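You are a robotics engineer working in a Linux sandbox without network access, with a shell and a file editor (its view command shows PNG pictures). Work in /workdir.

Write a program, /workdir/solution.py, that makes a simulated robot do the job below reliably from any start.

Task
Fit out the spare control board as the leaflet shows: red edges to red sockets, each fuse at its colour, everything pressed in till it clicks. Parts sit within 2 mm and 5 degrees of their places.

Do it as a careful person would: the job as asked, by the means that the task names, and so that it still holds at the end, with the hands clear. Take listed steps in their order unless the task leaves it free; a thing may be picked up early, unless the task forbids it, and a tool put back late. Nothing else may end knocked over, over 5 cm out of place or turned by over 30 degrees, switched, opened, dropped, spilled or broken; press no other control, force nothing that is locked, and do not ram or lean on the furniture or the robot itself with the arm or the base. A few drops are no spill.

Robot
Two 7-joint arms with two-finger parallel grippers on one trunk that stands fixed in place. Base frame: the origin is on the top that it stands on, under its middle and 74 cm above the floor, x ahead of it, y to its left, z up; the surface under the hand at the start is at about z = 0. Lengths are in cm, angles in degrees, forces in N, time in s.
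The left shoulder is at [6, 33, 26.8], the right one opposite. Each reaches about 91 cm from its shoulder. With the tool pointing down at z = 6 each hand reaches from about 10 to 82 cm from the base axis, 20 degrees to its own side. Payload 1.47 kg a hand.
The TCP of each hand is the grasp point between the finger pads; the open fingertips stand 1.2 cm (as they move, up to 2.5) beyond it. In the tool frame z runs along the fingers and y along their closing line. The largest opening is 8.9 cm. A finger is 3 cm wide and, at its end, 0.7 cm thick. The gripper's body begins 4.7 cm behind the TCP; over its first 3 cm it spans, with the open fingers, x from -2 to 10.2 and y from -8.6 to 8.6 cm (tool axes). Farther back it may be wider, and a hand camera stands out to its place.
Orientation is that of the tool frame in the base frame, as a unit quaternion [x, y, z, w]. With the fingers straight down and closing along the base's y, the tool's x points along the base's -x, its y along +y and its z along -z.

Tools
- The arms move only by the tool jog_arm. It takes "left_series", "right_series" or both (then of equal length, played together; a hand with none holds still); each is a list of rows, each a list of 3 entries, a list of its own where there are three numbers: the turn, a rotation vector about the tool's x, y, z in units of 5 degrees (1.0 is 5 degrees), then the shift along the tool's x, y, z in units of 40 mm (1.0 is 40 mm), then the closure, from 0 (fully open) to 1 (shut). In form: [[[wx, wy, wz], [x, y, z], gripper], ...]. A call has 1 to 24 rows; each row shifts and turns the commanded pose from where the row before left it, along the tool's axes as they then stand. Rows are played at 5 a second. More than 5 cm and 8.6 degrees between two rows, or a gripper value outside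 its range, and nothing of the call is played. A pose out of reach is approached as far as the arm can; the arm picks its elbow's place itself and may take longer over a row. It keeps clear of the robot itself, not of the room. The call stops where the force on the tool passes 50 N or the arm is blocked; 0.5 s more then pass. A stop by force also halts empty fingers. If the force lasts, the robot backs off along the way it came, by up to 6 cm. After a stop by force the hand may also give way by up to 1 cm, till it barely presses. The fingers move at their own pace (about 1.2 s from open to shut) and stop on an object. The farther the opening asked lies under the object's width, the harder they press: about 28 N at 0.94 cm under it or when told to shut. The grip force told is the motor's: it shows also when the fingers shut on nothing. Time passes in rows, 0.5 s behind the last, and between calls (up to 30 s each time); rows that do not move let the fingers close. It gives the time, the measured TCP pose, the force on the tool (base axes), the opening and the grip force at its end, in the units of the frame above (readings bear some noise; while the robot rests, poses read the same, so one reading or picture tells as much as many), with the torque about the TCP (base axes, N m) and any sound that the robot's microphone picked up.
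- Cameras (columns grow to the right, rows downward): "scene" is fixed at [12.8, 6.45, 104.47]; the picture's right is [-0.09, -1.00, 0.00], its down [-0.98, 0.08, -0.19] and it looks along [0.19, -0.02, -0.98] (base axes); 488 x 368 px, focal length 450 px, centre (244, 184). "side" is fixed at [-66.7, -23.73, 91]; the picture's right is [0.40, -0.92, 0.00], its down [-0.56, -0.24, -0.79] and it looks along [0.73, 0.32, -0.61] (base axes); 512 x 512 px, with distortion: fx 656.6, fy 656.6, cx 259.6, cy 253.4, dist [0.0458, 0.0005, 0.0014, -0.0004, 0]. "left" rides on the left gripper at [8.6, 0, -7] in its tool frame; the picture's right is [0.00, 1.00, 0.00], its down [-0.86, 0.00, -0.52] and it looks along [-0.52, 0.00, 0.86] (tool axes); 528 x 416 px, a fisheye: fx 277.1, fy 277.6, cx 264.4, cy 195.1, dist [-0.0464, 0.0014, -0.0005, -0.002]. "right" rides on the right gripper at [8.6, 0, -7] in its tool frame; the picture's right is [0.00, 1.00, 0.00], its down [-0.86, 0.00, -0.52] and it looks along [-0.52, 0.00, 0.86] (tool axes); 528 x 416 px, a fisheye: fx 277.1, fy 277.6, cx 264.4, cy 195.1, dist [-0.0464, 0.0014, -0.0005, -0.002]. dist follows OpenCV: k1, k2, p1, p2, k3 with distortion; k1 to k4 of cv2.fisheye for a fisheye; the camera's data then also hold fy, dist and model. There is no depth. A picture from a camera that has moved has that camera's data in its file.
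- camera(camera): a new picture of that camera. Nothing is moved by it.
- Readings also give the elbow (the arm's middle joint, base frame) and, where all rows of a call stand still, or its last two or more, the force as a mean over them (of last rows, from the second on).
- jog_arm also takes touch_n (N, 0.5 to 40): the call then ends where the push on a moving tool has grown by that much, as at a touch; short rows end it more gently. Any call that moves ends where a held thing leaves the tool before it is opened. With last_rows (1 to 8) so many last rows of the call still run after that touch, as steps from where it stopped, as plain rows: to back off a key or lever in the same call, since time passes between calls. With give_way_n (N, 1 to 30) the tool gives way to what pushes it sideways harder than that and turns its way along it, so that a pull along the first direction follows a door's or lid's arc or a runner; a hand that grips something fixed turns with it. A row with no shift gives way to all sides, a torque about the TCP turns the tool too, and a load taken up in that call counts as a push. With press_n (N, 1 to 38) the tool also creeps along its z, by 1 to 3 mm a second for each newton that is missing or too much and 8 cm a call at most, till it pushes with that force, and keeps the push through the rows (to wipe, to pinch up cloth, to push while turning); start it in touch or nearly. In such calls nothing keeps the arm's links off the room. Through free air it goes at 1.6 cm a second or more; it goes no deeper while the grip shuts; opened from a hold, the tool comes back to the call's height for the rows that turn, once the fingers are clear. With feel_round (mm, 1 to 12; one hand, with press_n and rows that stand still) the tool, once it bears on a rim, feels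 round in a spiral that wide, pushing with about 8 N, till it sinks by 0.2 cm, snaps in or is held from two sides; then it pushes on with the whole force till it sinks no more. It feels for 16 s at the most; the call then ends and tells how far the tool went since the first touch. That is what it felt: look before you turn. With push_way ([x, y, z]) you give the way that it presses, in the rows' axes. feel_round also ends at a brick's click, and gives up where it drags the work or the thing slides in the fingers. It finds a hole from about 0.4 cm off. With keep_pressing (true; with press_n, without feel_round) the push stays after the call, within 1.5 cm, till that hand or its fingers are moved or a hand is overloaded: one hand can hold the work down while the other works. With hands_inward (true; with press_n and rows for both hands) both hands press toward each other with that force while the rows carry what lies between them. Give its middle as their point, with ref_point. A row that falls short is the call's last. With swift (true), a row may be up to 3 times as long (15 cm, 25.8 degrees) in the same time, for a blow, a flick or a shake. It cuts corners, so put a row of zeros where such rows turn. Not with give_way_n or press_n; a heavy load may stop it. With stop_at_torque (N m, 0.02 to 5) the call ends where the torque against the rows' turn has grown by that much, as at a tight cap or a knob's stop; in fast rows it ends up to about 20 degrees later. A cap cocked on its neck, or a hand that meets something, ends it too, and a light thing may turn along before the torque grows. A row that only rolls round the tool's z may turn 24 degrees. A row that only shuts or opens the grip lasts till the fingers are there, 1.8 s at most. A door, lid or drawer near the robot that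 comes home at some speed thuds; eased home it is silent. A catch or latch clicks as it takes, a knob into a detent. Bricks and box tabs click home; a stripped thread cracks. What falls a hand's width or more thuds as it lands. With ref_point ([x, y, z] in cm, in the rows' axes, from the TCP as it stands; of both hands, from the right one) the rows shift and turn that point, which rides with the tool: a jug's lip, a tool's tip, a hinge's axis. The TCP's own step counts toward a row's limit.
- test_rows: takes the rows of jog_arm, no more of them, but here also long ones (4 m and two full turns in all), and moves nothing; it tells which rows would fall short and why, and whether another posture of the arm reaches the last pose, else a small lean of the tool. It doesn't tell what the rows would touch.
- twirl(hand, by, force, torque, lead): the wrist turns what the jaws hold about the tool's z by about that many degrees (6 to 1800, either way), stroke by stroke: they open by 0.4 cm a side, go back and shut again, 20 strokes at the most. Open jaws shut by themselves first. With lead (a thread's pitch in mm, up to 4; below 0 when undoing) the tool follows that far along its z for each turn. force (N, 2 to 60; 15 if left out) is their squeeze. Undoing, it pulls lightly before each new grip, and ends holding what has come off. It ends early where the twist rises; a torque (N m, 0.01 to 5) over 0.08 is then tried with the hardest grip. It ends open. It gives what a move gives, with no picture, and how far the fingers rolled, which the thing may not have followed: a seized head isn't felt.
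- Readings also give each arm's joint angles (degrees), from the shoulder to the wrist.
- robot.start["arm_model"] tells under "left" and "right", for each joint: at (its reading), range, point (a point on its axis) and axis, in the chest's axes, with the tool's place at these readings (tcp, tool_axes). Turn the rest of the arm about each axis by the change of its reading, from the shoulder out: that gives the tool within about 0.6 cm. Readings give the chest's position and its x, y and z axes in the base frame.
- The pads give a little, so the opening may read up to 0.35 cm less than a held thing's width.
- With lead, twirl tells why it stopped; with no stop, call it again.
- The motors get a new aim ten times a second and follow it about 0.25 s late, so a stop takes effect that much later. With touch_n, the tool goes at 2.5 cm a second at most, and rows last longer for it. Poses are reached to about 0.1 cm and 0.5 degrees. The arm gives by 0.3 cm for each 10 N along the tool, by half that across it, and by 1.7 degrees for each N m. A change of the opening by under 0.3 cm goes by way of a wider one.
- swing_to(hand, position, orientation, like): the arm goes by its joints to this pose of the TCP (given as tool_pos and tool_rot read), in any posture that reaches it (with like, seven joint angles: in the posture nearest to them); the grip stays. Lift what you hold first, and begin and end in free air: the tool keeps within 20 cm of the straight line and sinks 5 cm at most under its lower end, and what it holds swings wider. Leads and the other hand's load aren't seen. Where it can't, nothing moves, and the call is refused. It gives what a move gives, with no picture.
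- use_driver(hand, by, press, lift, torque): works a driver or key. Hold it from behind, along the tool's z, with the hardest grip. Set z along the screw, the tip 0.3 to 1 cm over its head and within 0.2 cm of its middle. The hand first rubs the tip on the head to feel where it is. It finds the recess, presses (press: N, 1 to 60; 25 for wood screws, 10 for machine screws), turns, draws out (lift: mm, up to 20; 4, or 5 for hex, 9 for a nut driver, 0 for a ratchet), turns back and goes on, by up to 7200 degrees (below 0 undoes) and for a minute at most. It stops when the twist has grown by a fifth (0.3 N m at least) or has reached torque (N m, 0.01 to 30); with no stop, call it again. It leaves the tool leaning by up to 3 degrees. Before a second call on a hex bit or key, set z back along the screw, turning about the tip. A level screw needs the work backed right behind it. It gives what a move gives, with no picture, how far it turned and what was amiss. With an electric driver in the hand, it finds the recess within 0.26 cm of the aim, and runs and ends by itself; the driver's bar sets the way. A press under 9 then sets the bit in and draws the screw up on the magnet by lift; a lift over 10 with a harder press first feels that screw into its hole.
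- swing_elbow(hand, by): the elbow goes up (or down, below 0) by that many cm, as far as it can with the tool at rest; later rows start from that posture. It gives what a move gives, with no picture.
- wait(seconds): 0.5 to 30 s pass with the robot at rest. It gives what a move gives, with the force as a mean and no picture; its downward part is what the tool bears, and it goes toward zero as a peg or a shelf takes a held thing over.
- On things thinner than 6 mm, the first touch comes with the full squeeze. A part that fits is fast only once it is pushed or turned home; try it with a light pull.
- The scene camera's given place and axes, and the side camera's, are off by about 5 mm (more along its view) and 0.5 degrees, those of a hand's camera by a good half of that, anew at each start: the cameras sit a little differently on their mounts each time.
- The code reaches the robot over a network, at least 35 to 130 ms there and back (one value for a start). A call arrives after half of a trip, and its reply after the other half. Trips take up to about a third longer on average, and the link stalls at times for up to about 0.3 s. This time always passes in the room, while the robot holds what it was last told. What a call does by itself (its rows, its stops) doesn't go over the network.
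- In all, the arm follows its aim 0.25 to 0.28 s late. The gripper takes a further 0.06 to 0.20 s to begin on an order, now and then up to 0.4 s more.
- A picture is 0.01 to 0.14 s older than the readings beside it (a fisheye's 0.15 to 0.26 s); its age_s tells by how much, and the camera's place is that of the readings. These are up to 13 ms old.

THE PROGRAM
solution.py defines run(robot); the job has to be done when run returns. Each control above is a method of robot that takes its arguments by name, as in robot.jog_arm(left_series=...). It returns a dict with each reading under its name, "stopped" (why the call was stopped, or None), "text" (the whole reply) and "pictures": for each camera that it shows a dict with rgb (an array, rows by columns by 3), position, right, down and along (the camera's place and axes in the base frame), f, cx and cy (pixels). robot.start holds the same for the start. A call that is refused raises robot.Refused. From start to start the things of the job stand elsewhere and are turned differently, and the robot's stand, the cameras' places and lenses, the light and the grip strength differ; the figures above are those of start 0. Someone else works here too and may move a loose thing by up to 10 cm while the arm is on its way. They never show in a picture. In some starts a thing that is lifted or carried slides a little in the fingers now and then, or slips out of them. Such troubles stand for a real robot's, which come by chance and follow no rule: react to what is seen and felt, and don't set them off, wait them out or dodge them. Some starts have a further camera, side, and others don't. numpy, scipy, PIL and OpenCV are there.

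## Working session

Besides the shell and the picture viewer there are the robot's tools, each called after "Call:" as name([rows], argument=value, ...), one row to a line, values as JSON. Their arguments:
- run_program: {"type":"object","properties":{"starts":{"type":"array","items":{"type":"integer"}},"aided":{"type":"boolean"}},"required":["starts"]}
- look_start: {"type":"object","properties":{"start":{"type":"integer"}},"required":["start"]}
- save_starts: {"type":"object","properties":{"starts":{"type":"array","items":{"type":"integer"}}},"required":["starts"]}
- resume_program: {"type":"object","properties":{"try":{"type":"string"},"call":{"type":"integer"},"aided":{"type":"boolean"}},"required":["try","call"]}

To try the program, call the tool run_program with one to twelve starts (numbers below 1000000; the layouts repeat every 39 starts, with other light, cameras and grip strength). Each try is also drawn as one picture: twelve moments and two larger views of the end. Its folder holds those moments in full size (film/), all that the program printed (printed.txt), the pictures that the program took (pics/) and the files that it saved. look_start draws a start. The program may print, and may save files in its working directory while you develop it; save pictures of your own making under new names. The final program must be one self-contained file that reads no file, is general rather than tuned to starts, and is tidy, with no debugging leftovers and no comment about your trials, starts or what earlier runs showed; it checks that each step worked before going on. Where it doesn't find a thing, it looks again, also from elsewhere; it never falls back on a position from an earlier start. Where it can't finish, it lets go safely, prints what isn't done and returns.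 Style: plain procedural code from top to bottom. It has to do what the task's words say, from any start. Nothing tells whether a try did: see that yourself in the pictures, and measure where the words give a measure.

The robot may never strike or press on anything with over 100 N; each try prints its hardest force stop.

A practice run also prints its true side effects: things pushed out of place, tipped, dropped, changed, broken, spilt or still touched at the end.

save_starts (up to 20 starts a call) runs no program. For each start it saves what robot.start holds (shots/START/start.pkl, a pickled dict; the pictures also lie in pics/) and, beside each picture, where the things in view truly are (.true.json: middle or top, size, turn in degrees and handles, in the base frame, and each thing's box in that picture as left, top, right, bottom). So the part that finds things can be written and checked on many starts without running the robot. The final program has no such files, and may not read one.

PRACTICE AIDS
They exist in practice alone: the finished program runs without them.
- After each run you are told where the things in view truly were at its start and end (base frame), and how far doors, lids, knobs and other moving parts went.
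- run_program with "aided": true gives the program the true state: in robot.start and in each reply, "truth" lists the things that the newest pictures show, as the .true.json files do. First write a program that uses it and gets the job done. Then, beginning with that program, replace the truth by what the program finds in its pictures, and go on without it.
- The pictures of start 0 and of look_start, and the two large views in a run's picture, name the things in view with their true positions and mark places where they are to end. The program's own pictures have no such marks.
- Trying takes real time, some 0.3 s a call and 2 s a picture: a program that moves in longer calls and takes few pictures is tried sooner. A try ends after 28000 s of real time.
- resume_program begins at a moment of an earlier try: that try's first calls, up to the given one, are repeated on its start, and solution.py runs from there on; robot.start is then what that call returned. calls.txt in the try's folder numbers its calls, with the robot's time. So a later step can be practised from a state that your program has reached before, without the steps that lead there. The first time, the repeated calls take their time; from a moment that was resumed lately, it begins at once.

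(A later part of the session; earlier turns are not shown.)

```bash
cd /workdir; cat src/head.py src/geom.py src/models.py
```

```text
import time

import cv2
import numpy as np
from scipy.ndimage import gaussian_filter
from scipy.spatial.transform import Rotation

state = {}

# ---------------------------------------------------------------- geometry

UP = np.array([0.0, 0.0, 1.0])
POINT_DOWN = np.diag([-1.0, 1.0, -1.0])


def unit(v):
    return np.asarray(v, float) / (np.linalg.norm(v) + 1e-12)


def turn(axis, degrees):
    axis = np.eye(3)["xyz".index(axis)] if isinstance(axis, str) else unit(axis)
    return cv2.Rodrigues(axis * np.radians(degrees))[0]


def frame(rot=None, pos=(0, 0, 0)):
    T = np.eye(4)
    T[:3, :3] = np.eye(3) if rot is None else rot
    T[:3, 3] = pos
    return T


def inverse(T):
    return frame(T[:3, :3].T, -T[:3, :3].T @ T[:3, 3])


def apply(T, points):
    return np.asarray(points, float) @ T[:3, :3].T + T[:3, 3]


def shifted(T, by):
    return frame(T[:3, :3], T[:3, 3] + by)


def rotation_vector(rot):
    return Rotation.from_matrix(rot).as_rotvec()


def nudged(T, step):
    """T shifted by step[:3] and turned about its own origin by step[3:], both in the outer axes."""
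    return frame(cv2.Rodrigues(np.array(step[3:], float))[0] @ T[:3, :3], T[:3, 3] + step[:3])


def difference(A, B):
    """The step that nudges B onto A."""
    return np.r_[A[:3, 3] - B[:3, 3], rotation_vector(A[:3, :3] @ B[:3, :3].T)]


def apart(A, B):
    step = difference(A, B)
    return np.linalg.norm(step[:3]), np.degrees(np.linalg.norm(step[3:]))


def heading(T, axis=0):
    return np.degrees(np.arctan2(T[1, axis], T[0, axis]))


# ---------------------------------------------------------------- cameras


def camera_frame(picture):
    u, _, vt = np.linalg.svd(np.column_stack([picture["right"], picture["down"], picture["along"]]))
    return frame(u @ vt, picture["position"])


def lens_of(picture):
    return {"f": np.array([picture["f"], picture.get("fy", picture["f"])]),
            "centre": np.array([picture["cx"], picture["cy"]]),
            "dist": np.array(picture.get("dist", np.zeros(5)), float),
            "fisheye": picture.get("model") == "fisheye"}


def project(lens, points):
    """Pixels of points given in the camera's frame."""
    points = np.asarray(points, float)
    k = lens["dist"]
    if lens["fisheye"]:
        radius = np.hypot(points[..., 0], points[..., 1]) + 1e-9
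        angle = np.minimum(np.arctan2(radius, points[..., 2]), 1.45)
        a2 = angle * angle
        scale = angle * (1 + a2 * (k[0] + a2 * (k[1] + a2 * (k[2] + a2 * k[3])))) / radius
        flat = points[..., :2] * scale[..., None]
    else:
        flat = points[..., :2] / np.maximum(points[..., 2:], 1e-3)
        r2 = np.minimum((flat ** 2).sum(-1, keepdims=True), 4.0)
        flat = flat * (1 + r2 * (k[0] + r2 * k[1]))
    return flat * lens["f"] + lens["centre"]


def rays(lens, pixels):
    """Unit directions, in the camera's frame, through these pixels."""
    flat = (np.asarray(pixels, float) - lens["centre"]) / lens["f"]
    radius = np.hypot(flat[..., 0], flat[..., 1]) + 1e-9
    k = lens["dist"] if lens["fisheye"] else np.r_[lens["dist"][:2], 0, 0]
    a = radius
    for _ in range(6):
        a2 = np.minimum(a * a, 2.2)
        a = radius / (1 + a2 * (k[0] + a2 * (k[1] + a2 * (k[2] + a2 * k[3]))))
    angle = a if lens["fisheye"] else np.arctan(a)
    return np.concatenate([flat * (np.sin(angle) / radius)[..., None], np.cos(angle)[..., None]], -1)
# ---------------------------------------------------------------- the things, as boxes (cm)
# Each part has its origin under its middle at the tips of its pins, with its red edge toward -x.
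# The board's x runs to the right as seen from its front, its y toward the leaflet.

COLOURS = {
    "blue": (0.14, 0.2, 0.7), "gold": (0.7, 0.47, 0.06), "sky": (0.13, 0.42, 0.72), "yellow": (0.8, 0.65, 0.1),
    "red": (0.68, 0.14, 0.14), "green": (0.2, 0.58, 0.25), "plug": (0.12, 0.4, 0.15), "purple": (0.25, 0.17, 0.45),
    "orange": (0.7, 0.28, 0.07), "white": (0.7, 0.7, 0.68), "black": (0.1, 0.1, 0.1), "steel": (0.65, 0.65, 0.65),
    "pin": (0.55, 0.4, 0.15), "solder": (0.7, 0.6, 0.35), "red hole": (0.25, 0.03, 0.03),
    "black hole": (0.03, 0.03, 0.03), "chip": (0.16, 0.16, 0.16), "pcb": (0.1, 0.32, 0.2),
    "shade": (0.2, 0.2, 0.2), "plate": (0.38, 0.39, 0.41), "grey": (0.56, 0.56, 0.57), "paper": (0.72, 0.7, 0.66)}
PITCH, PCB_TOP, SOCKET_TOP = 0.254, 1.56, 2.39
DRIVER_XS = (-5.7, -3.6, -1.5, 0.6, 2.7)
FUSE_YS = (-0.8, -2.4, -4.0)
FUSES = {"red": "red fuse", "sky": "blue fuse", "yellow": "yellow fuse"}
# The board's pin sockets: (colour, x, y, pins).
SOCKETS = ([(colour, x + side, 2.5, 8) for x in DRIVER_XS for colour, side in (("red", -0.635), ("black", 0.635))]
           + [("red", -6.2, -2.6, 13), ("black", -1.6, -2.6, 10), ("red", 0.81, -2.6, 7), ("black", 2.59, -2.6, 7)])


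def block(material, x, y, width, depth, z0, z1):
    return (material, x - width / 2, x + width / 2, y - depth / 2, y + depth / 2, z0, z1)


def spaced(count, pitch):
    return (np.arange(count) - (count - 1) / 2) * pitch


def ring(material, x, y, width, depth, wall, z0, z1):
    return ([block(material, x + side * (width - wall) / 2, y, wall, depth, z0, z1) for side in (-1, 1)]
            + [block(material, x, y + side * (depth - wall) / 2, width, wall, z0, z1) for side in (-1, 1)])


def module_boxes(colour, width, depth, edge, row_x, pins):
    """A small circuit board with a red edge, standing on a red and a black row of pins."""
    boxes = [block(colour, 0, 0, width, depth, 0.85, 1.0), block("red", (edge - width) / 2, 0, edge, depth, 1.0, 1.005)]
    for material, x, count in zip(("red", "black"), (-row_x, row_x), pins):
        boxes.append(block(material, x, 0, 0.24, count * PITCH - 0.01, 0.6, 0.85))
        for y in spaced(count, PITCH):
            boxes += [block("pin", x, y, 0.045, 0.045, 0, 0.6), block("solder", x, y, 0.08, 0.08, 1.0, 1.03)]
    return boxes


def heatsink_boxes(colour, width, depth, top, fins):
    return ([block(colour, 0, 0, width, depth, 1.0, 1.29)]
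            + [block(colour, x, 0, 0.094, depth, 1.29, top) for x in spaced(fins, (width - 0.094) / (fins - 1))])


def board_boxes():
    boxes = [block("plate", 0.11, 0, 19.92, 13.14, 0, 0.58), block("pcb", 0.11, 0, 16.42, 10.45, 1.4, PCB_TOP),
             block("shade", 0.11, 0, 16, 10, 0.58, 1.4)]
    for colour, x, y, pins in SOCKETS:
        length = pins * PITCH + 0.135
        boxes += ring(colour, x, y, 0.39, length, 0.08, PCB_TOP, SOCKET_TOP)
        boxes += [block(colour, x, y + rib, 0.38, 0.06, PCB_TOP, SOCKET_TOP - 0.07) for rib in spaced(pins - 1, PITCH)]
        boxes.append(block(colour + " hole", x, y, 0.37, length - 0.02, PCB_TOP, SOCKET_TOP - 0.09))
    boxes += [block("chip", x, 0.86, 0.5, 0.4, PCB_TOP, PCB_TOP + 0.03) for x in DRIVER_XS]
    for x in (-7.15, 4.15):
        boxes += ring("black", x, 2.5, 0.71, 2.78, 0.13, PCB_TOP, 2.18)
    boxes += ring("green", 6.3, 2.7, 2.49, 1.37, 0.11, PCB_TOP, 2.48) + [("green", 5.1, 5.75, 2.97, 3.35, PCB_TOP, 2.4)]
    for y, colour in zip(FUSE_YS, FUSES):
        boxes += ring("black", 6.2, y, 2.05, 0.65, 0.2, PCB_TOP, SOCKET_TOP)
        boxes += [block("black hole", 6.2, y, 2.0, 0.6, PCB_TOP, SOCKET_TOP - 0.05),
                  block(colour, 4.79, y, 0.6, 0.6, PCB_TOP, PCB_TOP + 0.01)]
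    return boxes


def make_model(boxes, solids=None):
    """A drawable model from rows of (material, x0, x1, y0, y1, z0, z1); solids are its coarser shape."""
    spans = np.array([box[1:] for box in boxes], float).reshape(-1, 3, 2)
    lo, hi = spans.min(2), spans.max(2)
    names = sorted({box[0] for box in boxes})
    coarse = np.array([box[1:] for box in solids or boxes], float).reshape(-1, 3, 2)
    return {"lo": lo, "hi": hi, "corners": lo[:, None] + SIGNS * (hi - lo)[:, None],
            "bounds": (lo.min(0), hi.max(0)), "names": names,
            "material": np.array([names.index(box[0]) for box in boxes]),
            "colours": np.array([COLOURS[name] for name in names], float),
            "centres": coarse.mean(2), "halves": np.ptp(coarse, axis=2) / 2}


def make_models():
    solid = lambda *sizes: block("", *sizes)
    models = {}
    for kind, colour in (("axis driver", "blue"), ("extruder driver", "gold")):
        models[kind] = make_model(
            module_boxes("white", 1.51, 2.02, 0.2, 0.635, (8, 8)) + heatsink_boxes(colour, 1.09, 1.38, 2.18, 5),
            [solid(0, 0, 1.52, 2.03, 0.6, 1.0), solid(0, 0, 1.1, 1.4, 1.0, 2.2), solid(0, 0, 1.34, 1.86, 0, 0.6)])
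    for colour, kind in FUSES.items():
        models[kind] = make_model(
            [block(colour, 0, 0, 1.88, 0.48, 0.64, 1.81)] + [block("steel", x, 0, 0.5, 0.07, 0, 0.64) for x in (-0.47, 0.47)],
            [solid(0, 0, 1.9, 0.5, 0.64, 1.82), solid(0, 0, 1.46, 0.08, 0, 0.64)])
    models["terminal block"] = make_model(
        [block("green", 0, 0, 2.28, 1.28, 0.9, 2.24), ("plug", -0.5, 1.05, -0.485, 0.485, 0, 0.9),
         ("plug", -1.05, -0.5, -0.485, 0.17, 0, 0.9)]
        + [block("black", x, -0.64, 0.33, 0.01, 1.22, 1.71) for x in spaced(4, 0.51)]
        + [block("steel", x, 0.1, 0.25, 0.25, 2.24, 2.25) for x in spaced(4, 0.51)],
        [solid(0, 0, 2.3, 1.3, 0.9, 2.25), solid(0, 0, 2.1, 0.97, 0, 0.9)])
    models["radio module"] = make_model(
        module_boxes("black", 2.09, 2.8, 0.24, 0.89, (7, 7)) + [block("steel", 0, -0.3, 1.42, 1.74, 1.0, 1.42)],
        [solid(0, 0, 2.1, 2.8, 0.85, 1.0), solid(0, -0.3, 1.44, 1.76, 1.0, 1.42), solid(0, 0, 2.03, 1.8, 0, 0.85)])
    models["host module"] = make_model(
        module_boxes("purple", 5.49, 3.97, 0.31, 2.3, (13, 10)) + heatsink_boxes("steel", 3.39, 2.99, 2.1, 11),
        [solid(0, 0, 5.5, 4.0, 0.85, 1.0), solid(0, 0, 3.4, 3.0, 1.0, 2.1), solid(0, 0, 4.85, 3.3, 0, 0.85)])
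    fan = [block("orange", 0, 0, 11.88, 4.18, 2.73, 2.98)]
    for side in (-1, 1):
        fan += [block("orange", side * 5.65, 0, 0.58, 4.18, 0.6, 2.73), block("orange", side * 5.65, 0, 0.3, 2.4, 0, 0.6),
                block("black", side * 2.6, 0, 3.98, 3.98, 2.98, 3.98)]
    models["fan bridge"] = make_model(fan)
    plate = block("grey", 0, 0, 17, 11, 0, 0.52)
    models["driver holder"] = make_model(
        [plate] + [block("grey", 2.78 * k, 2.8 if k % 2 else -2.8, 1.02, 1.8, 0.5, 1.32) for k in range(-2, 3)])
    models["module holder"] = make_model(
        [plate, block("grey", -3.85, 2.45, 4.3, 3, 0.5, 1.35), block("grey", 4.78, 2.45, 1.55, 2.2, 0.5, 1.35)]
        + [block("grey", 2.22 + x, -3.1, 2.3, 0.8, 0.5, 1.41) for x in spaced(3, 4.03)])
    models["board"] = make_model(
        board_boxes(),
        [solid(0.11, 0, 19.95, 13.15, 0, 0.65), solid(0.11, 0, 16.45, 10.45, 0.6, PCB_TOP + 0.03), solid(6.3, 2.7, 2.5, 1.4, 1, 2.48)]
        + [solid(x, y, 0.42, pins * PITCH + 0.14, 1, SOCKET_TOP) for _, x, y, pins in SOCKETS]
        + [solid(x, 2.5, 0.72, 2.8, 1, 2.2) for x in (-7.15, 4.15)]
        + [solid(6.2, y, 2.06, 0.66, 1, SOCKET_TOP) for y in FUSE_YS])
    return models


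SIGNS = np.array([[x, y, z] for x in (0, 1) for y in (0, 1) for z in (0, 1)])
MODELS = make_models()

BENCH = (make_model([("grey", -300, 300, -300, 300, -20, 0)]), np.eye(4))

# The ways to grip each kind: (number of the solid, axis along which the fingers close).
GRIPS = {"axis driver": [(1, 1), (1, 0), (0, 1), (0, 0)], "extruder driver": [(1, 1), (1, 0), (0, 1), (0, 0)],
         **{kind: [(0, 0), (0, 1)] for kind in FUSES.values()},
         "terminal block": [(0, 0), (0, 1)], "radio module": [(0, 1), (0, 0)],
         "host module": [(1, 1), (1, 0), (0, 1)], "fan bridge": [(0, 1)]}
# For passing a part from hand to hand: the first hand grips it below this height, the second above.
WAISTS = {"axis driver": 1.42, "extruder driver": 1.42, "terminal block": 1.55, "host module": 1.42,
          **{kind: 1.2 for kind in FUSES.values()}}
# The leaflet's steps: kind, seated place on the board, and height of the rim that the pins meet first.
STEPS = ([("axis driver", (x, 2.5, 1.8), SOCKET_TOP) for x in DRIVER_XS[:4]]
         + [("extruder driver", (DRIVER_XS[4], 2.5, 1.8), SOCKET_TOP)]
         + [(kind, (6.2, y, 1.75), SOCKET_TOP) for kind, y in zip(FUSES.values(), FUSE_YS)]
         + [("terminal block", (6.3, 2.7, 1.57), 2.48), ("radio module", (1.7, -2.6, 1.8), SOCKET_TOP),
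            ("host module", (-3.9, -2.6, 1.8), SOCKET_TOP), ("fan bridge", (-1.5, 2.5, 1.58), 2.18)])
COUNTS = {kind: sum(step[0] == kind for step in STEPS) for kind, _, _ in STEPS}
EITHER_WAY_ROUND = (*FUSES.values(), "fan bridge")
```

```bash
cd /workdir; cat src/arm.py src/motion.py
```

```text
# ---------------------------------------------------------------- arms: kinematics and clearance

HANDS = ("left", "right")
# Balls (link, x, y, z, radius) that cover the right arm standing straight up, from its shoulder;
# the left arm is its mirror image.
ARM_BALLS = np.array([
    [2, 0, 8, 0, 6.0], [2, 0, 8, 9, 6.0], [2, 0, 0, 11, 5.8], [3, 0, 0, 20, 5.4], [3, 4.5, 0, 28.5, 5.6],
    [4, 5.3, -9, 29.3, 5.2], [4, 0, -8, 36, 5.2], [4, -2.5, 0, 39, 5.0], [4, -2.5, 0, 45, 4.6],
    [5, -2.5, -2, 50, 4.4], [5, -2.5, -6.5, 54, 3.4], [5, -2.5, -7.5, 59, 3.4], [5, -2.5, -7, 63.5, 4.2],
    [6, -2.5, 0, 63.5, 4.8], [6, -6.5, 0, 63.5, 4.8], [6, -10.1, 0, 63, 4.8], [6, -10.1, 0, 69, 4.4]])
# Balls (x, y, z, radius) that cover the gripper's body, knuckles and camera, in the tool frame.
HAND_BALLS = np.array([
    [0, 0, -15, 4.4], [0, 0, -11.5, 4.2], [0, 3.2, -7.7, 3.0], [0, -3.2, -7.7, 3.0], [0, 0, -7.7, 3.0],
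    [8.6, 0, -7.5, 1.9], [5.5, 0, -9, 1.6], [-4.0, 0, -9.8, 2.6],
    [0, 6.5, -5.5, 2.2], [0, -6.5, -5.5, 2.2]])
EASY_RANGE = np.array([[-160, 160], [-52, 70], [-85, 85], [40, 168], [-105, 105], [-50, 145], [-170, 170]])
JOINT_WEIGHTS = np.array([1, 1, 0.8, 0.8, 0.5, 0.5, 0.3])
TRUNK_BALLS = np.array([[0, 0, 3, 6], [4, 0, 9, 3.8], [-1, 0, 9, 5], [-6, 0, 9, 5]]
                       + [[-0.2 * (z - 10), 0, z, 3.0] for z in range(14, 95, 4)], float)


def read_arm_model(hand):
    """Joint axes and tool frame of the arm standing straight up, in the base frame."""
    model = state["readings"]["arm_model"][hand]
    chest = frame(np.array(state["readings"]["chest axes"]).T, state["readings"]["chest position"])
    points, axes, T = [], [], chest
    for point, axis, angle in zip(np.array(model["point"]), np.array(model["axis"]), model["at"]):
        points.append(apply(T, point))
        axes.append(unit(T[:3, :3] @ axis))
        rot = turn(axis, -angle)
        T = T @ frame(rot, point - rot @ point)
    u, _, vt = np.linalg.svd(np.array(model["tool_axes"]).T)
    tool = T @ frame(u @ vt, model["tcp"])
    axes = np.array(axes)
    cross = np.cross(np.eye(3)[None], axes[:, None, :])
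    links = np.r_[ARM_BALLS[:, 0], np.full(len(HAND_BALLS), 7)].astype(int) - 1
    mirror = [1, 1 if hand == "right" else -1, 1]
    centres = np.vstack([ARM_BALLS[:, 1:4] * mirror + points[0], apply(tool, HAND_BALLS[:, :3])])
    column = [np.r_[points[0][:2], z, 6.3] for z in (0, 6, 12, 18, 24, 28)] + [np.r_[points[0][:2] - [6.5, 0], 2.5, 3.6]]
    return {"points": np.array(points), "axes": axes, "cross": cross, "cross2": cross @ cross, "tool": tool,
            "range": np.array(model["range"]), "links": links, "centres": centres,
            "radii": np.r_[ARM_BALLS[:, 4], HAND_BALLS[:, 3]], "column": np.array(column)}


def link_frames(hand, joints):
    """For postures (n, 7): turns (n, 7, 3, 3) and shifts (n, 7, 3) of the links from the straight arm."""
    arm = state["arms"][hand]
    a = np.radians(np.atleast_2d(joints))[..., None, None]
    own = np.eye(3) + np.sin(a) * arm["cross"] + (1 - np.cos(a)) * arm["cross2"]
    shift = arm["points"] - (own @ arm["points"][..., None])[..., 0]
    for i in range(1, 7):
        shift[:, i] = shift[:, i - 1] + (own[:, i - 1] @ shift[:, i, :, None])[..., 0]
        own[:, i] = own[:, i - 1] @ own[:, i]
    return own, shift


def tool_frames(hand, joints):
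    rot, shift = link_frames(hand, joints)
    T = np.tile(np.eye(4), (len(rot), 1, 1))
    T[:, :3, :3], T[:, :3, 3] = rot[:, 6], shift[:, 6]
    return T @ state["arms"][hand]["tool"]


def solve_postures(hand, goals, seeds, rounds=30):
    """Postures near the seeds (n, 7) that put the tool at the goals, and which of them get there."""
    arm = state["arms"][hand]
    q = np.array(seeds, float).reshape(-1, 7)
    goals = np.broadcast_to(goals, (len(q), 4, 4))
    reached = np.zeros(len(q), bool)
    todo = np.arange(len(q))
    for _ in range(rounds):
        rot, shift = link_frames(hand, q[todo])
        tip = rot[:, 6] @ arm["tool"][:3, 3] + shift[:, 6]
        rest = goals[todo, :3, :3] @ (rot[:, 6] @ arm["tool"][:3, :3]).transpose(0, 2, 1)
        error = np.hstack([(goals[todo, :3, 3] - tip) / 30, rotation_vector(rest)])
        size = np.linalg.norm(error, axis=1)
        reached[todo] = size < 0.002
        axes = (rot @ arm["axes"][..., None])[..., 0]
        points = (rot @ arm["points"][..., None])[..., 0] + shift
        J = np.concatenate([np.cross(axes, tip[:, None] - points) / 30, axes], 2)
        error *= np.minimum(1, 0.6 / (size + 1e-9))[:, None]
        step = J @ np.linalg.solve(J.transpose(0, 2, 1) @ J + 0.003 * np.eye(6), error[..., None])
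        moved = q[todo] + np.degrees(step[..., 0])
        moved[:, ::2] = (moved[:, ::2] + 180) % 360 - 180
        moved[:, 1::2] = np.clip(moved[:, 1::2], arm["range"][1::2, 0], arm["range"][1::2, 1])
        q[todo] = moved
        todo = todo[size >= 0.002]
        if not len(todo):
            break
    return q, reached & (joint_margin(hand, q) > 0)


def joint_margin(hand, joints):
    limits = state["arms"][hand]["range"]
    return np.minimum(joints - limits[:, 0], limits[:, 1] - joints).min(-1)


def arm_balls(hand, joints):
    arm = state["arms"][hand]
    rot, shift = link_frames(hand, joints)
    return (rot[:, arm["links"]] @ arm["centres"][..., None])[..., 0] + shift[:, arm["links"]]


def box_distance(points, boxes):
    """Least signed distance of points (..., 3) from boxes given as (frame, half sizes)."""
    least = np.full(points.shape[:-1], 99.0)
    for T, half in boxes:
        out = np.abs((points - T[:3, 3]) @ T[:3, :3]) - half
        least = np.minimum(least, np.linalg.norm(np.maximum(out, 0), axis=-1) + np.minimum(out.max(-1), 0))
    return least


def ball_gap(centres, radii, others):
    """Least gap between balls (n, k, 3) and fixed balls (m, 4)."""
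    squared = (centres ** 2).sum(-1)[..., None] - 2 * centres @ others[:, :3].T + (others[:, :3] ** 2).sum(-1)
    return (np.sqrt(np.maximum(squared, 0)) - others[:, 3] - radii[:, None]).min((1, 2))


def other_hand(hand):
    return HANDS[1 - HANDS.index(hand)]


def joints_of(hand):
    return np.array(state["readings"][hand + "_joint angles"])


def clearances(hand, joints, extra=(), other=None):
    """Least gaps (cm) of the arm in these postures: from the bench and low things, from tall things, from the robot.

    extra holds further balls in the tool frame; other is the other arm's posture, if it counts.
    """
    arm = state["arms"][hand]
    joints = np.atleast_2d(joints)
    centres, radii, links = arm_balls(hand, joints), arm["radii"], arm["links"]
    if len(extra):
        extra = np.array(extra, float)
        tools = tool_frames(hand, joints)
        more = (tools[:, None, :3, :3] @ extra[:, :3, None])[..., 0] + tools[:, None, :3, 3]
        centres, radii = np.concatenate([centres, more], 1), np.r_[radii, extra[:, 3]]
        links = np.r_[links, np.full(len(extra), 6)]
    below = centres[..., 2].copy()
    near = below - radii < 9
    below[near] = np.minimum(below[near], box_distance(centres[near], state["low boxes"]))
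    own = [ball_gap(centres, radii, np.vstack([TRUNK_BALLS, state["arms"][other_hand(hand)]["column"]])) - 0.7,
           ball_gap(centres[:, links >= 4], radii[links >= 4], arm["column"]) - 1.2]
    for upper, lower in ((links == 1, links >= 4), (links == 2, links >= 5), ((links == 3) | (links == 4), links == 6)):
        between = np.linalg.norm(centres[:, upper, None] - centres[:, None, lower], axis=-1)
        own.append((between - radii[upper, None] - radii[lower]).min((1, 2)) - 1.5)
    if other is not None:
        name = other_hand(hand)
        balls = np.c_[arm_balls(name, other)[0], state["arms"][name]["radii"]]
        own.append(ball_gap(centres, radii, np.vstack([balls, np.r_[tool_frames(name, other)[0, :3, 3], 6.0]])) - 3)
    return np.c_[(below - radii).min(1), (box_distance(centres, state["walls"]) - radii).min(1) - 2, np.min(own, 0)]


def travel_balls(hand):
    """Balls round the fingers and what they hold, for moves through free air."""
    half = state["readings"][hand + "_finger_gap"] / 2 + 0.4
    balls = [[0, half, 0.8, 2.2], [0, -half, 0.8, 2.2]]
    part = state["held"][hand]
    if part is not None:
        lo, hi = MODELS[part["kind"]]["bounds"]
        radius = np.linalg.norm((hi - lo)[1:]) / 2 + 0.3
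        for x in np.linspace(lo[0], hi[0], 5)[[1, 3]]:
            balls.append(np.r_[apply(part["in_hand"], np.r_[x, (lo + hi)[1:] / 2]), radius])
    return np.array(balls)


def posture_cost(hand, joints, gaps):
    """Low for postures with room to spare, far from the joints' limits, with the elbow up and nothing twisted."""
    limits = state["arms"][hand]["range"]
    margins = np.minimum(joints - limits[:, 0], limits[:, 1] - joints)
    rot, shift = link_frames(hand, joints)
    elbow = (rot[:, 3] @ state["arms"][hand]["points"][3] + shift[:, 3])[:, 2]
    twisted = np.maximum(0, np.maximum(EASY_RANGE[:, 0] - joints, joints - EASY_RANGE[:, 1])).sum(1)
    return ((np.maximum(0, 1 - margins / 25) ** 2).sum(1) * 4 + np.maximum(0, 1 - gaps.min(1) / 4) ** 2 * 4
            + np.maximum(0, 1 - np.abs(joints[:, 5]) / 25) ** 2 + twisted / 12
            + (56 - elbow) / 15 + (joints[:, 4] / 110) ** 2 + (joints[:, 2] / 110) ** 2)


def find_postures(hand, goals, extra=(), other=None, least_gap=0.6, seeds=24):
    """For each goal, the clear postures that reach it and their costs, best first."""
    arm = state["arms"][hand]
    goals = np.array(goals).reshape(-1, 4, 4)
    q = state["random"].normal([0, 10, 0, 110, 0, 50, 0], [35, 30, 40, 30, 55, 45, 130], (len(goals), seeds, 7))
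    toward = goals[:, :3, 3] - 20 * goals[:, :3, 2] - arm["points"][0]
    q[..., 0] += (np.degrees(np.arctan2(toward[:, 1], toward[:, 0])) * arm["axes"][0, 2])[:, None]
    q[:, 0] = joints_of(hand)
    q = np.clip(q.reshape(-1, 7), arm["range"][:, 0], arm["range"][:, 1])
    q, good = solve_postures(hand, np.repeat(goals, seeds, 0), q)
    good &= joint_margin(hand, q) > 5
    cost = np.full(len(q), np.inf)
    if good.any():
        gaps = clearances(hand, q[good], extra, other)
        cost[good] = np.where(gaps.min(1) >= least_gap, posture_cost(hand, q[good], gaps), np.inf)
    found = []
    for postures, costs in zip(q.reshape(-1, seeds, 7), cost.reshape(-1, seeds)):
        order = np.argsort(costs)[:np.isfinite(costs).sum()]
        found.append((postures[order], costs[order]))
    return found


def way_is_clear(hand, start, goal, ends):
    """Whether a straight joint move keeps off everything; near the ends of its path it may be as close as they are."""
    postures, end_gaps = ends
    q = np.linspace(start, goal, 3 + int(np.abs((goal - start) * JOINT_WEIGHTS).max() / 2))
    from_ends = np.linalg.norm((q[:, None] - postures) * JOINT_WEIGHTS, axis=-1)[..., None]
    needed = np.minimum([2.5, 2.5, 1.5], (end_gaps - 0.4 + from_ends / 15).min(1))
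    return bool((clearances(hand, q, travel_balls(hand), joints_of(other_hand(hand))) >= needed).all())


def grow_trees(hand, ends):
    """A chain of postures from one end to the other, found by growing a random tree from each; or None."""
    postures, random = ends[0], state["random"]
    trees = [[(q, None)] for q in postures]
    for tree, tool in zip(trees, tool_frames(hand, postures)):
        for rise in (5, 12, 22):
            q, good = solve_postures(hand, shifted(tool, rise * UP), tree[-1][0])
            if good[0] and way_is_clear(hand, tree[-1][0], q[0], ends):
                tree.append((q[0], len(tree) - 1))
    lowest, highest = np.minimum(EASY_RANGE[:, 0], postures.min(0)), np.maximum(EASY_RANGE[:, 1], postures.max(0))
    for attempt in range(700):
        tree, target = trees[attempt % 2], trees[1 - attempt % 2]
        if attempt >= 1:
            aim = postures[0] + (postures[1] - postures[0]) * random.uniform() + random.normal(0, 15 + attempt / 12, 7)
            aim = np.clip(aim, lowest, highest)
            near = int(np.argmin([np.linalg.norm((q - aim) * JOINT_WEIGHTS) for q, _ in tree]))
            step = aim - tree[near][0]
            aim = tree[near][0] + step * min(1, 50 / np.linalg.norm(step * JOINT_WEIGHTS))
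            if not way_is_clear(hand, tree[near][0], aim, ends):
                continue
            tree.append((aim, near))
        near = int(np.argmin([np.linalg.norm((q - tree[-1][0]) * JOINT_WEIGHTS) for q, _ in target]))
        if way_is_clear(hand, tree[-1][0], target[near][0], ends):
            halves = [[], []]
            for half, nodes, index in zip(halves, (tree, target), (len(tree) - 1, near)):
                while index is not None:
                    posture, index = nodes[index]
                    half.append(posture)
            return halves[attempt % 2][::-1] + halves[1 - attempt % 2]
    return None


def plan_path(hand, start, goal):
    """Postures to pass, ending with the goal, such that straight joint moves between them are clear; or None."""
    ends = np.array([start, goal]), clearances(hand, [start, goal], travel_balls(hand), joints_of(other_hand(hand)))
    if ends[1][1].min() < -0.5:
        return None
    chain = [start, goal] if way_is_clear(hand, start, goal, ends) else grow_trees(hand, ends)
    for share in (0.6, 0.5, 0.3, 0.2, 0) if chain else ():
        i = 1
        while i < len(chain) - 1:
            before, here, after = chain[i - 1:i + 2]
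            if way_is_clear(hand, before, after, ends):
                del chain[i]
                continue
            chord = (after - before) * JOINT_WEIGHTS
            along = np.clip((here - before) * JOINT_WEIGHTS @ chord / (chord @ chord), 0, 1)
            tighter = here + share * (before + along * (after - before) - here)
            if way_is_clear(hand, before, tighter, ends) and way_is_clear(hand, tighter, after, ends):
                chain[i] = tighter
            i += 1
    return chain and chain[1:]
# ---------------------------------------------------------------- moving the hands

FULL_GAP = 8.9


def call(name, **arguments):
    reply = getattr(state["robot"], name)(**arguments)
    state["readings"].update(reply)
    state["tool"] = {hand: tool_pose(hand) for hand in HANDS}
    state["clicks"] += "snap" in str(reply.get("heard"))
    trace(name, arguments, reply)
    return reply


def tool_pose(hand):
    readings = state["readings"]
    return frame(Rotation.from_quat(readings[hand + "_tool_rot"]).as_matrix(), readings[hand + "_tool_pos"])


def rows_between(start, goal, closure, step):
    spin = rotation_vector(start[:3, :3].T @ goal[:3, :3])
    shift = goal[:3, 3] - start[:3, 3]
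    count = max(1, int(np.ceil(max(np.linalg.norm(shift) / step, np.degrees(np.linalg.norm(spin)) / 6))))
    rows = []
    for i in range(count):
        rot = start[:3, :3] @ cv2.Rodrigues(spin * i / count)[0]
        rows.append([(np.degrees(spin) / count / 5).tolist(), (rot.T @ shift / count / 4).tolist(), closure])
    return rows


def jog(hand, *goals, step=1.0, rest=0, **options):
    """Leads the tool straight through the goals, then stands still for some rows; gives the last reply."""
    rows, start, closure = [], state["tool"][hand], state["closure"][hand]
    for goal in goals:
        rows += rows_between(start, goal, closure, step)
        start = goal
    rows += [[[0, 0, 0], [0, 0, 0], closure]] * rest
    for i in range(0, len(rows), 24):
        reply = call("jog_arm", **{hand + "_series": rows[i:i + 24]}, **options)
        if reply["stopped"]:
            break
    return reply


def creep(hand, *goals, step=0.5, touch_n=6, rest=0):
    """A short, gentle move; with the tool set to give way it also ends closer to its goal."""
    return jog(hand, *goals, step=step, rest=rest, touch_n=touch_n, give_way_n=20)


def arrived(hand, goal):
    distance, angle = apart(state["tool"][hand], goal)
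    return distance < 0.8 and angle < 3


def set_gap(hand, gap):
    state["closure"][hand] = float(np.clip(1 - gap / FULL_GAP, 0, 1))
    return jog(hand, rest=1)[hand + "_finger_gap"]


def swing(hand, posture, goal=None):
    """One joint move to the posture, in halves where the tool would stray far from the straight line.

    Gives "there", "refused", "stopped", or "astray" if the arm took another posture.
    """
    start = joints_of(hand)
    tips = tool_frames(hand, np.linspace(start, posture, 9))[:, :3, 3]
    stray = np.linalg.norm(tips - np.linspace(tips[0], tips[-1], 9), axis=1).max()
    if stray > 12 or tips[:, 2].min() < min(tips[0, 2], tips[-1, 2]) - 3:
        outcome = swing(hand, (start + posture) / 2)
        return swing(hand, posture, goal) if outcome == "there" else outcome
    goal = tool_frames(hand, posture)[0] if goal is None else goal
    try:
        reply = call("swing_to", hand=hand, position=goal[:3, 3].tolist(), like=posture.tolist(),
                     orientation=Rotation.from_matrix(goal[:3, :3]).as_quat().tolist())
    except state["robot"].Refused as refusal:
        trace("refused", posture, refusal)
        return "refused"
    if reply["stopped"] or not arrived(hand, goal):
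        return "stopped"
    meant, taken = arm_balls(hand, [posture, joints_of(hand)])
    return "there" if np.linalg.norm(meant - taken, axis=1).max() < 5 else "astray"


def travel(hand, goal, postures):
    """Brings the tool through free air to the goal, in the first of these postures that it can get to."""
    for posture in postures[:4]:
        outcome = "refused"
        for passing in plan_path(hand, joints_of(hand), posture) or []:
            outcome = swing(hand, passing, goal if passing is posture else None)
            if outcome != "there":
                break
        if outcome == "stopped":
            jog(hand, shifted(state["tool"][hand], 3 * UP), touch_n=10)
            return False
        if outcome != "refused" and arrived(hand, goal):
            return True
    return False


def choose_parking(hand):
    """A folded posture, turned as far from the work as the room allows."""
    arm, best, least = state["arms"][hand], None, np.inf
    toward = state["board"][:3, 3] - arm["points"][0]
    facing = np.degrees(np.arctan2(toward[1], toward[0])) * arm["axes"][0, 2]
    work = [(state["board"] @ frame(None, [0, -2, 0]), np.array([36, 18, 60]))]
    for shoulder, elbow in ((-15, 125), (-25, 145), (-35, 130), (-42, 152)):
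        for way in (-1, 1):
            for roll in (-90, 0, 90, 160):
                q = np.tile([0.0, shoulder, 0, elbow, 0, 180 - shoulder - elbow, roll], (36, 1))
                q[:, 0] = np.clip(facing + way * 5 * np.arange(36), *EASY_RANGE[0])
                gaps = clearances(hand, q, [[0, 0, 0, 4.0]])[:, 1:].min(1)
                balls = arm_balls(hand, q)
                room = np.minimum(box_distance(balls, work)[:, arm["links"] >= 4].mean(1), 20)
                room += np.minimum(np.linalg.norm((balls - state["board"][:3, 3])[..., :2], axis=-1).min(1), 30)
                costs = (np.arange(36) / 4 - room + 4 * np.maximum(4 - gaps, 0)
                         + 4 * np.maximum(2.5 - np.minimum.accumulate(gaps), 0))
                if costs.min() < least:
                    best, least = q[costs.argmin()], costs.min()
    return best


def park(hand):
    posture = state["parking"][hand]
    pose = tool_frames(hand, posture)[0]
    return arrived(hand, pose) or travel(hand, pose, [posture] * 3)


def take_up(hand):
    """Makes this the working hand."""
    state["active"] = hand
    park(other_hand(hand))
```

```bash
cd /workdir; cat src/grasp.py src/plan.py
```

```text
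# ---------------------------------------------------------------- choosing grasps


def opening_for(width):
    """How wide the fingers stand to pass something this wide."""
    return width + min(0.8, width)


def solids_near(things, point, reach, grow=0.0):
    """Axes, centres and half sizes of those solids of (model, pose) pairs that come this near the point."""
    axes = np.concatenate([np.broadcast_to(T[:3, :3], (len(model["halves"]), 3, 3)) for model, T in things])
    centres = np.concatenate([apply(T, model["centres"]) for model, T in things])
    halves = np.concatenate([model["halves"] for model, _ in things]) + [grow, grow, 0]
    outside = np.abs(((point - centres)[:, None] @ axes)[:, 0]) - halves
    near = np.linalg.norm(np.maximum(outside, 0), axis=1) < reach
    return axes[near], centres[near], halves[near]


def separation(poses, model, solids):
    """Gaps (poses, solids) between a model in these poses and each solid; below 0 where they overlap."""
    axes, centres, halves = (np.float32(array) for array in solids)
    poses = np.float32(poses)
    own = axes.transpose(0, 2, 1) @ poses[:, None, :3, :3]
    offsets = (centres - poses[:, None, :3, 3]) @ poses[:, :3, :3]
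    straight = np.broadcast_to(np.eye(3, dtype=np.float32), own.shape)
    crossed = np.cross(straight[:, :, :, None], own[:, :, None]).reshape(*own.shape[:2], 9, 3)
    lengths = np.linalg.norm(crossed, axis=-1, keepdims=True)
    ways = np.concatenate([straight, own, np.where(lengths > 0.01, crossed / (lengths + 1e-9), straight[:, :, :1])], 2)
    reach = (np.abs(ways @ own.swapaxes(2, 3)) * halves[:, None]).sum(-1, keepdims=True)
    between = (ways * offsets[:, :, None]).sum(-1, keepdims=True) - np.tensordot(ways, np.float32(model["centres"]), (3, 1))
    return (np.abs(between) - np.tensordot(np.abs(ways), np.float32(model["halves"]), (3, 1)) - reach).max(2).min(-1)


def risk_of(gaps):
    return (2 * np.exp(-np.maximum(gaps, 0) / 0.07) + 30 * np.maximum(-gaps, 0)).sum(-1)


def finger_sweep(width):
    """The room that the fingers take as they shut on something this wide, or open from it."""
    tip, inner, outer = finger_tip(width), width / 2, opening_for(width) / 2
    return make_model([("black", -half, half, side * inner, side * (outer + thick), tip - 4.5, tip - back)
                       for side in (-1, 1) for half, thick, back in ((1.5, 0.62, 0), (0.8, 1.3, 0.7))])


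def grip_frames(model, solid, axis, samples):
    """Tool frames in the part's frame for rows of (angle about the closing line, sideways shift, depth)."""
    closing, first, second = np.roll(np.eye(3), -axis, 0)
    angle = np.radians(samples[:, :1])
    along = np.cos(angle) * first + np.sin(angle) * second
    across = np.cross(closing, along)
    tools = np.tile(np.eye(4), (len(samples), 1, 1))
    tools[:, :3, 0], tools[:, :3, 1], tools[:, :3, 2] = across, closing, along
    tools[:, :3, 3] = (model["centres"][solid] + across * samples[:, 1:2]
                       + along * (samples[:, 2:3] - finger_tip(2 * model["halves"][solid, axis])))
    return tools


def hold_cost(model, solid, axis, tools, pressing):
    """Low where the pads cover much of the solid's faces and, for pressing the part in, lie near its upright."""
    centre, half = model["centres"][solid], model["halves"][solid]
    steps = [np.linspace(-1, 1, int(np.clip(half[i] * 16, 3, 40))) if i != axis else [0] for i in range(3)]
    face = centre + grid(*steps).reshape(-1, 3) * half
    local = (face - tools[:, None, :3, 3]) @ tools[:, :3, :3]
    behind = finger_tip(2 * half[axis]) - local[..., 2]
    inside = np.minimum(1.5 - np.abs(local[..., 0]), np.minimum(behind, 2.6 - behind))
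    bite = inside.max(1)
    weights = np.clip(inside / 0.15, 0, 1) + 1e-9
    weights /= weights.sum(1, keepdims=True)
    middle = weights @ face
    spread = np.sqrt((weights * ((face - middle[:, None]) ** 2).sum(-1)).sum(1))
    lever = np.linalg.norm(middle[:, :2], axis=1)
    return (1.5 * np.exp(-np.maximum(bite - 0.15, 0) / 0.12) + 20 * np.maximum(0.15 - bite, 0) + 0.2 / (np.maximum(bite, 0) + 0.3)
            + 0.1 / (spread + 0.05) + pressing * np.minimum(0.6 * (lever / (spread + 0.3)) ** 2, 4)
            + pressing * 0.5 * max(0, half[axis] / half[1 - axis] - 1.5))


def lean_cost(tools):
    lean = np.degrees(np.arccos(np.clip(-tools[:, 2, 2], -1, 1)))
    return (lean / 60) ** 2 + (np.maximum(lean - 61, 0) / 3) ** 2 + 3 * tools[:, 2, 1] ** 2


def find_grasps(kind, places, zone=(-20, 20)):
    """Grasps that fit the part in all these places, each a pose and the solids round it; best first.

    zone gives the heights, on the part, between which the fingers have to stay.
    """
    model, grasps, random = MODELS[kind], [], state["random"]
    for solid, axis in GRIPS[kind]:
        width = 2 * model["halves"][solid, axis]
        fingers = finger_sweep(width)
        wider = np.abs(model["centres"][:, axis] - model["centres"][solid, axis]) + model["halves"][:, axis] > width / 2 + 0.02
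        centres = np.vstack([model["centres"][wider], (zone[0] - 20) * UP, (zone[1] + 20) * UP])
        own = np.tile(np.eye(3), (len(centres), 1, 1)), centres, np.vstack([model["halves"][wider], np.full((2, 3), 20)])
        angles = np.arange(0, 360, 10.0)[:, None]
        tools = grip_frames(model, solid, axis, angles * [1, 0, 0])
        angles = angles[np.max([lean_cost(pose @ tools) for pose, _ in places], 0) < 12]
        if not len(angles):
            continue
        best = angles * [1, 0, 0]
        for spread in (1, 0.5, 0.25, 0.12, 0.06, 0.03):
            samples = best[:, None] + random.normal(0, spread * np.array([12, 1.2, 0.8]), (len(best), 32, 3))
            samples[:, 0] = best
            samples[..., 0] = np.clip(samples[..., 0], angles - 5, angles + 5)
            samples = samples.reshape(-1, 3)
            tools = grip_frames(model, solid, axis, samples)
            costs = hold_cost(model, solid, axis, tools, zone[1] == 20) + risk_of(separation(tools, fingers, own))
            for pose, solids in places:
                costs += lean_cost(pose @ tools) + risk_of(separation(pose @ tools, fingers, solids))
            rows = np.arange(len(best)) * 32 + costs.reshape(-1, 32).argmin(1)
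            best = samples[rows]
        grasps += [{"cost": cost, "tool": tool @ flip, "width": width, "solid": solid, "axis": axis}
                   for cost, tool in zip(costs[rows], tools[rows]) for flip in (np.eye(4), HALF_TURN) if cost < 10]
    return sorted(grasps, key=lambda grasp: grasp["cost"])[:24]


# ---------------------------------------------------------------- planning a move: grasp, hand and where to

MEETING_GAP = 13


def note_obstacles():
    """Lists, as boxes, all the low things that the arms must keep off."""
    things = scenery()
    if "map" in state:
        layers = state["map"]["layers"]
        for layer, half, height in ((layers[..., 0], 1.0, 2.2), (hue_layer(layers, "fan bridge"), 2.5, 4.0)):
            stray = make_model([block("grey", 0, 0, 2 * half, 2 * half, -0.7, height - 0.7)])
            things += [(stray, frame(None, point)) for point in map_peaks(layer, 0.6, 0.35)[0][:25]]
    state["low boxes"] = [(T @ frame(None, middle_of(model)), np.subtract(*model["bounds"][::-1]) / 2) for model, T in things]


def place_among(kind, pose, things, grow=0.0):
    return pose, solids_near([BENCH] + things, apply(pose, middle_of(MODELS[kind])), min(radius_of(kind), 3.5) + 4.5, grow)


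def arm_options(hand, tools, width):
    """For each tool pose, what it costs the arm to be there, and its postures."""
    knuckles = [[0, side * (width / 2 + 1.5), -3.5, 2.0] for side in (-1, 1)]
    found = find_postures(hand, tools, knuckles, state["parking"][other_hand(hand)], 0.4, 10)
    return np.array([0.35 * min(costs, default=np.inf) for _, costs in found]), [postures for postures, _ in found]


def with_hands(grasps, poses):
    """Those grasps, each with a hand, that an arm can make with the part in all these poses; best first."""
    moves = []
    for hand in HANDS:
        options = [dict(grasp, hand=hand, postures=[]) for grasp in grasps]
        for pose in poses:
            if options:
                costs, postures = arm_options(hand, [pose @ option["tool"] for option in options], options[0]["width"])
                options = [dict(option, cost=option["cost"] + cost, postures=option["postures"] + [found])
                           for option, cost, found in zip(options, costs, postures) if cost < np.inf]
        moves += options
    for move in moves:
        move["cost"] += 0.25 * (move["hand"] != state["active"]) + state["random"].uniform(0, 0.01 + 0.5 * state["setbacks"])
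    return sorted(moves, key=lambda move: move["cost"])


def seat_poses(kind, place):
    seat = state["board"] @ frame(None, place)
    return [seat, seat @ HALF_TURN] if kind in EITHER_WAY_ROUND else [seat]


def plan_fitting(part, place):
    """The best way to take the part straight to its seat, or None."""
    kind, others, moves = part["kind"], scenery([part]), []
    start = place_among(kind, part["pose"], others, 0.08)
    for seat in seat_poses(kind, place):
        grasps = find_grasps(kind, [start, place_among(kind, seat, others)])
        moves += [dict(move, goal=seat, fitting=True) for move in with_hands(grasps, [part["pose"], seat])]
    return min(moves, key=lambda move: move["cost"], default=None)


def drawn_back(tool, distance):
    return tool @ frame(None, [0, 0, -distance])


def hands_apart(first, second):
    """Least gap between the bodies of two hands at these tool poses."""
    others = np.c_[apply(second, HAND_BALLS[:, :3]), HAND_BALLS[:, 3]]
    return ball_gap(apply(first, HAND_BALLS[:, :3])[None], HAND_BALLS[:, 3], others)[0]


def arms_apart(hand, joints, other):
    """Least gap between the two arms in these postures, but for that between their hands."""
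    arm = state["arms"][hand]
    gaps = np.linalg.norm(arm_balls(hand, joints)[0][:, None] - arm_balls(other_hand(hand), other)[0], axis=-1)
    in_hand = arm["links"] == 6
    return (gaps - arm["radii"][:, None] - arm["radii"])[~(in_hand[:, None] & in_hand)].min()


def plan_meeting(give, take):
    """Where, low over the bench, both hands can hold the part: its cost, the part's pose and the arms' postures."""
    random, count = state["random"], 3000
    poses = np.tile(np.eye(4), (count, 1, 1))
    poses[:, :3, :3] = Rotation.from_quat(random.normal(size=(count, 4))).as_matrix()
    spots = random.uniform([-36, -22, 6], [36, 10, 20], (count, 3))
    poses[:, :3, 3] = apply(state["board"], spots)
    own = spots[:, 2] / 8 + 1.5 * (np.abs(spots[:, :2]) < (12, 9)).all(1)
    costs = own.copy()
    for move in (give, take):
        along = poses[:, :3, :3] @ move["tool"][:3, 2]
        wrists = poses[:, :3, 3] - 20 * along
        reach = np.linalg.norm(wrists - state["arms"][move["hand"]]["points"][0], axis=1)
        costs += 1.5 * along[:, 2] + ((reach - 40) / 20) ** 2 + np.maximum(9 - wrists[:, 2], 0)
    chosen = np.argsort(costs)[:40]
    poses, own = poses[chosen], own[chosen]
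    fingers = [[0, 0, 1.5, 3.5]]
    giving, taking = (find_postures(move["hand"], poses @ move["tool"], fingers, None, 1.5, 8) for move in (give, take))
    best = (np.inf, None, None)
    for pose, cost, (first, first_costs), (second, second_costs) in zip(poses, own, giving, taking):
        if len(first) and len(second):
            room = arms_apart(give["hand"], first[0], second[0])
            cost += 0.5 * (first_costs[0] + second_costs[0]) + np.maximum(8 - room, 0) / 2
            if room > 3 and cost < best[0]:
                before, reached = solve_postures(take["hand"], drawn_back(pose @ take["tool"], MEETING_GAP), second[0])
                if reached[0] and clearances(take["hand"], before, fingers, first[0]).min() > 0:
                    best = (cost, pose, (first[:1], before))
    return best


def plan_handing(part, place):
    """The best way to pick the part up with one hand and fit it with the other, or None."""
    kind, others, takers = part["kind"], scenery([part]), []
    if kind not in WAISTS:
        return None
    start = place_among(kind, part["pose"], others, 0.08)
    givers = with_hands(find_grasps(kind, [start], (-20, WAISTS[kind])), [part["pose"]])
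    for seat in seat_poses(kind, place):
        grasps = find_grasps(kind, [place_among(kind, seat, others)], (WAISTS[kind], 20))
        takers += [dict(move, goal=seat, fitting=True) for move in with_hands(grasps[:10], [seat])]
    pairs = sorted(((give["cost"] + take["cost"], give, take) for give in givers for take in takers
                    if give["hand"] != take["hand"]), key=lambda pair: pair[0])
    moves = []
    for cost, give, take in pairs[:60]:
        room = hands_apart(give["tool"], take["tool"])
        if room > 1.5 and len(moves) < 3:
            more, meeting, postures = plan_meeting(give, take)
            moves.append(dict(give, cost=cost + 0.4 * more + max(0, 3 - room), taker=take, meeting=meeting, meeting_postures=postures))
    return min((move for move in moves if move["cost"] < np.inf), key=lambda move: move["cost"], default=None)


def resting_pose(kind, up):
    model, rot = MODELS[kind], tilting(np.array(up, float), UP)
    return frame(rot, -rot @ middle_of(model) * [1, 1, 0] - (bounding_corners(model) @ rot[2]).min() * UP)


def free_spots(part, count):
    """Frames on bare bench, turned at random, with room for the part and the fingers; and what each costs."""
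    chart = state["map"]
    points = chart["points"][::3, ::3] * [1, 1, 0]
    bare = chart["inside"] & (chart["weight"] > 0.15) & (blur(chart["layers"][..., 0].copy(), 1) < 0.25)
    room = cv2.distanceTransform(np.pad(bare, 1).astype(np.uint8), cv2.DIST_L2, 5)[1:-1:3, 1:-1:3] * CELL
    for model, T in scenery([part]):
        lo, hi = model["bounds"]
        room = np.minimum(room, box_distance(points, [(T @ frame(None, (lo + hi) / 2), (hi - lo) / 2)]))
    room -= radius_of(part["kind"])
    costs = np.maximum(5 - room, 0) / 3 + sum(np.linalg.norm(points - T[:3, 3], axis=-1) for T in (part["pose"], state["board"])) / 80
    points, costs = points[room > 2.2], costs[room > 2.2]
    chosen = np.argsort(costs + state["random"].exponential(2.5, len(costs)))[:count]
    return np.array([frame(turn("z", 137.5 * i), points[k]) for i, k in enumerate(chosen)]), costs[chosen]


def best_at_spots(moves, poses):
    """For each of the part's poses, the cheapest of a few of these moves, its cost and its postures there."""
    few = [move for hand in HANDS for move in [move for move in moves if move["hand"] == hand][:2]]
    options = [arm_options(move["hand"], poses @ move["tool"], move["width"]) for move in few]
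    table = np.array([move["cost"] + costs for move, (costs, _) in zip(few, options)])
    return table.min(0), [(few[k], options[k][1][i]) for i, k in enumerate(table.argmin(0))]


def plan_setting_down(part, place):
    """The best way to lay the part on a free spot so that it is easier to fit from there, or None."""
    kind, others = part["kind"], scenery([part])
    start = place_among(kind, part["pose"], others, 0.08)
    spots, spot_costs = free_spots(part, 48)
    stages = [[(0, 1, 0), (0, -1, 0)]] if kind in FUSES.values() else [[UP], [(1, 0, 0), (-1, 0, 0), (0, 1, 0), (0, -1, 0)]]
    moves = []
    for stage, ups in enumerate(stages if len(spots) else []):
        for up in ups:
            rest = place_among(kind, resting_pose(kind, up), [])
            first = with_hands(find_grasps(kind, [start, rest]), [part["pose"]])
            if not first:
                continue
            if stage:
                second = with_hands(find_grasps(kind, [rest, place_among(kind, resting_pose(kind, UP), [])])[:1], [])
            else:
                second = sorted((move for seat in seat_poses(kind, place) for move in with_hands(
                    find_grasps(kind, [rest, place_among(kind, seat, others)]), [seat])), key=lambda move: move["cost"])
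            if second:
                costs, chosen = best_at_spots(first, spots @ rest[0])
                costs = costs + spot_costs + best_at_spots(second, spots @ rest[0])[0] + 4 * stage
                move, postures = chosen[costs.argmin()]
                moves += [dict(move, cost=costs.min(), goal=spots[costs.argmin()] @ rest[0], fitting=False,
                               postures=move["postures"] + [postures])] * bool(costs.min() < np.inf)
        if moves:
            break
    return min(moves, key=lambda move: move["cost"], default=None)


def plan_move(part, place):
    note_obstacles()
    best = None
    for planner, extra, good_enough in ((plan_fitting, 0, 4), (plan_handing, 1, 10), (plan_setting_down, 2, 0)):
        move = planner(part, place)
        if move is not None and (best is None or move["cost"] + extra < best["cost"]):
            best = dict(move, cost=move["cost"] + extra)
        if best is not None and best["cost"] < good_enough:
            break
    return best
```

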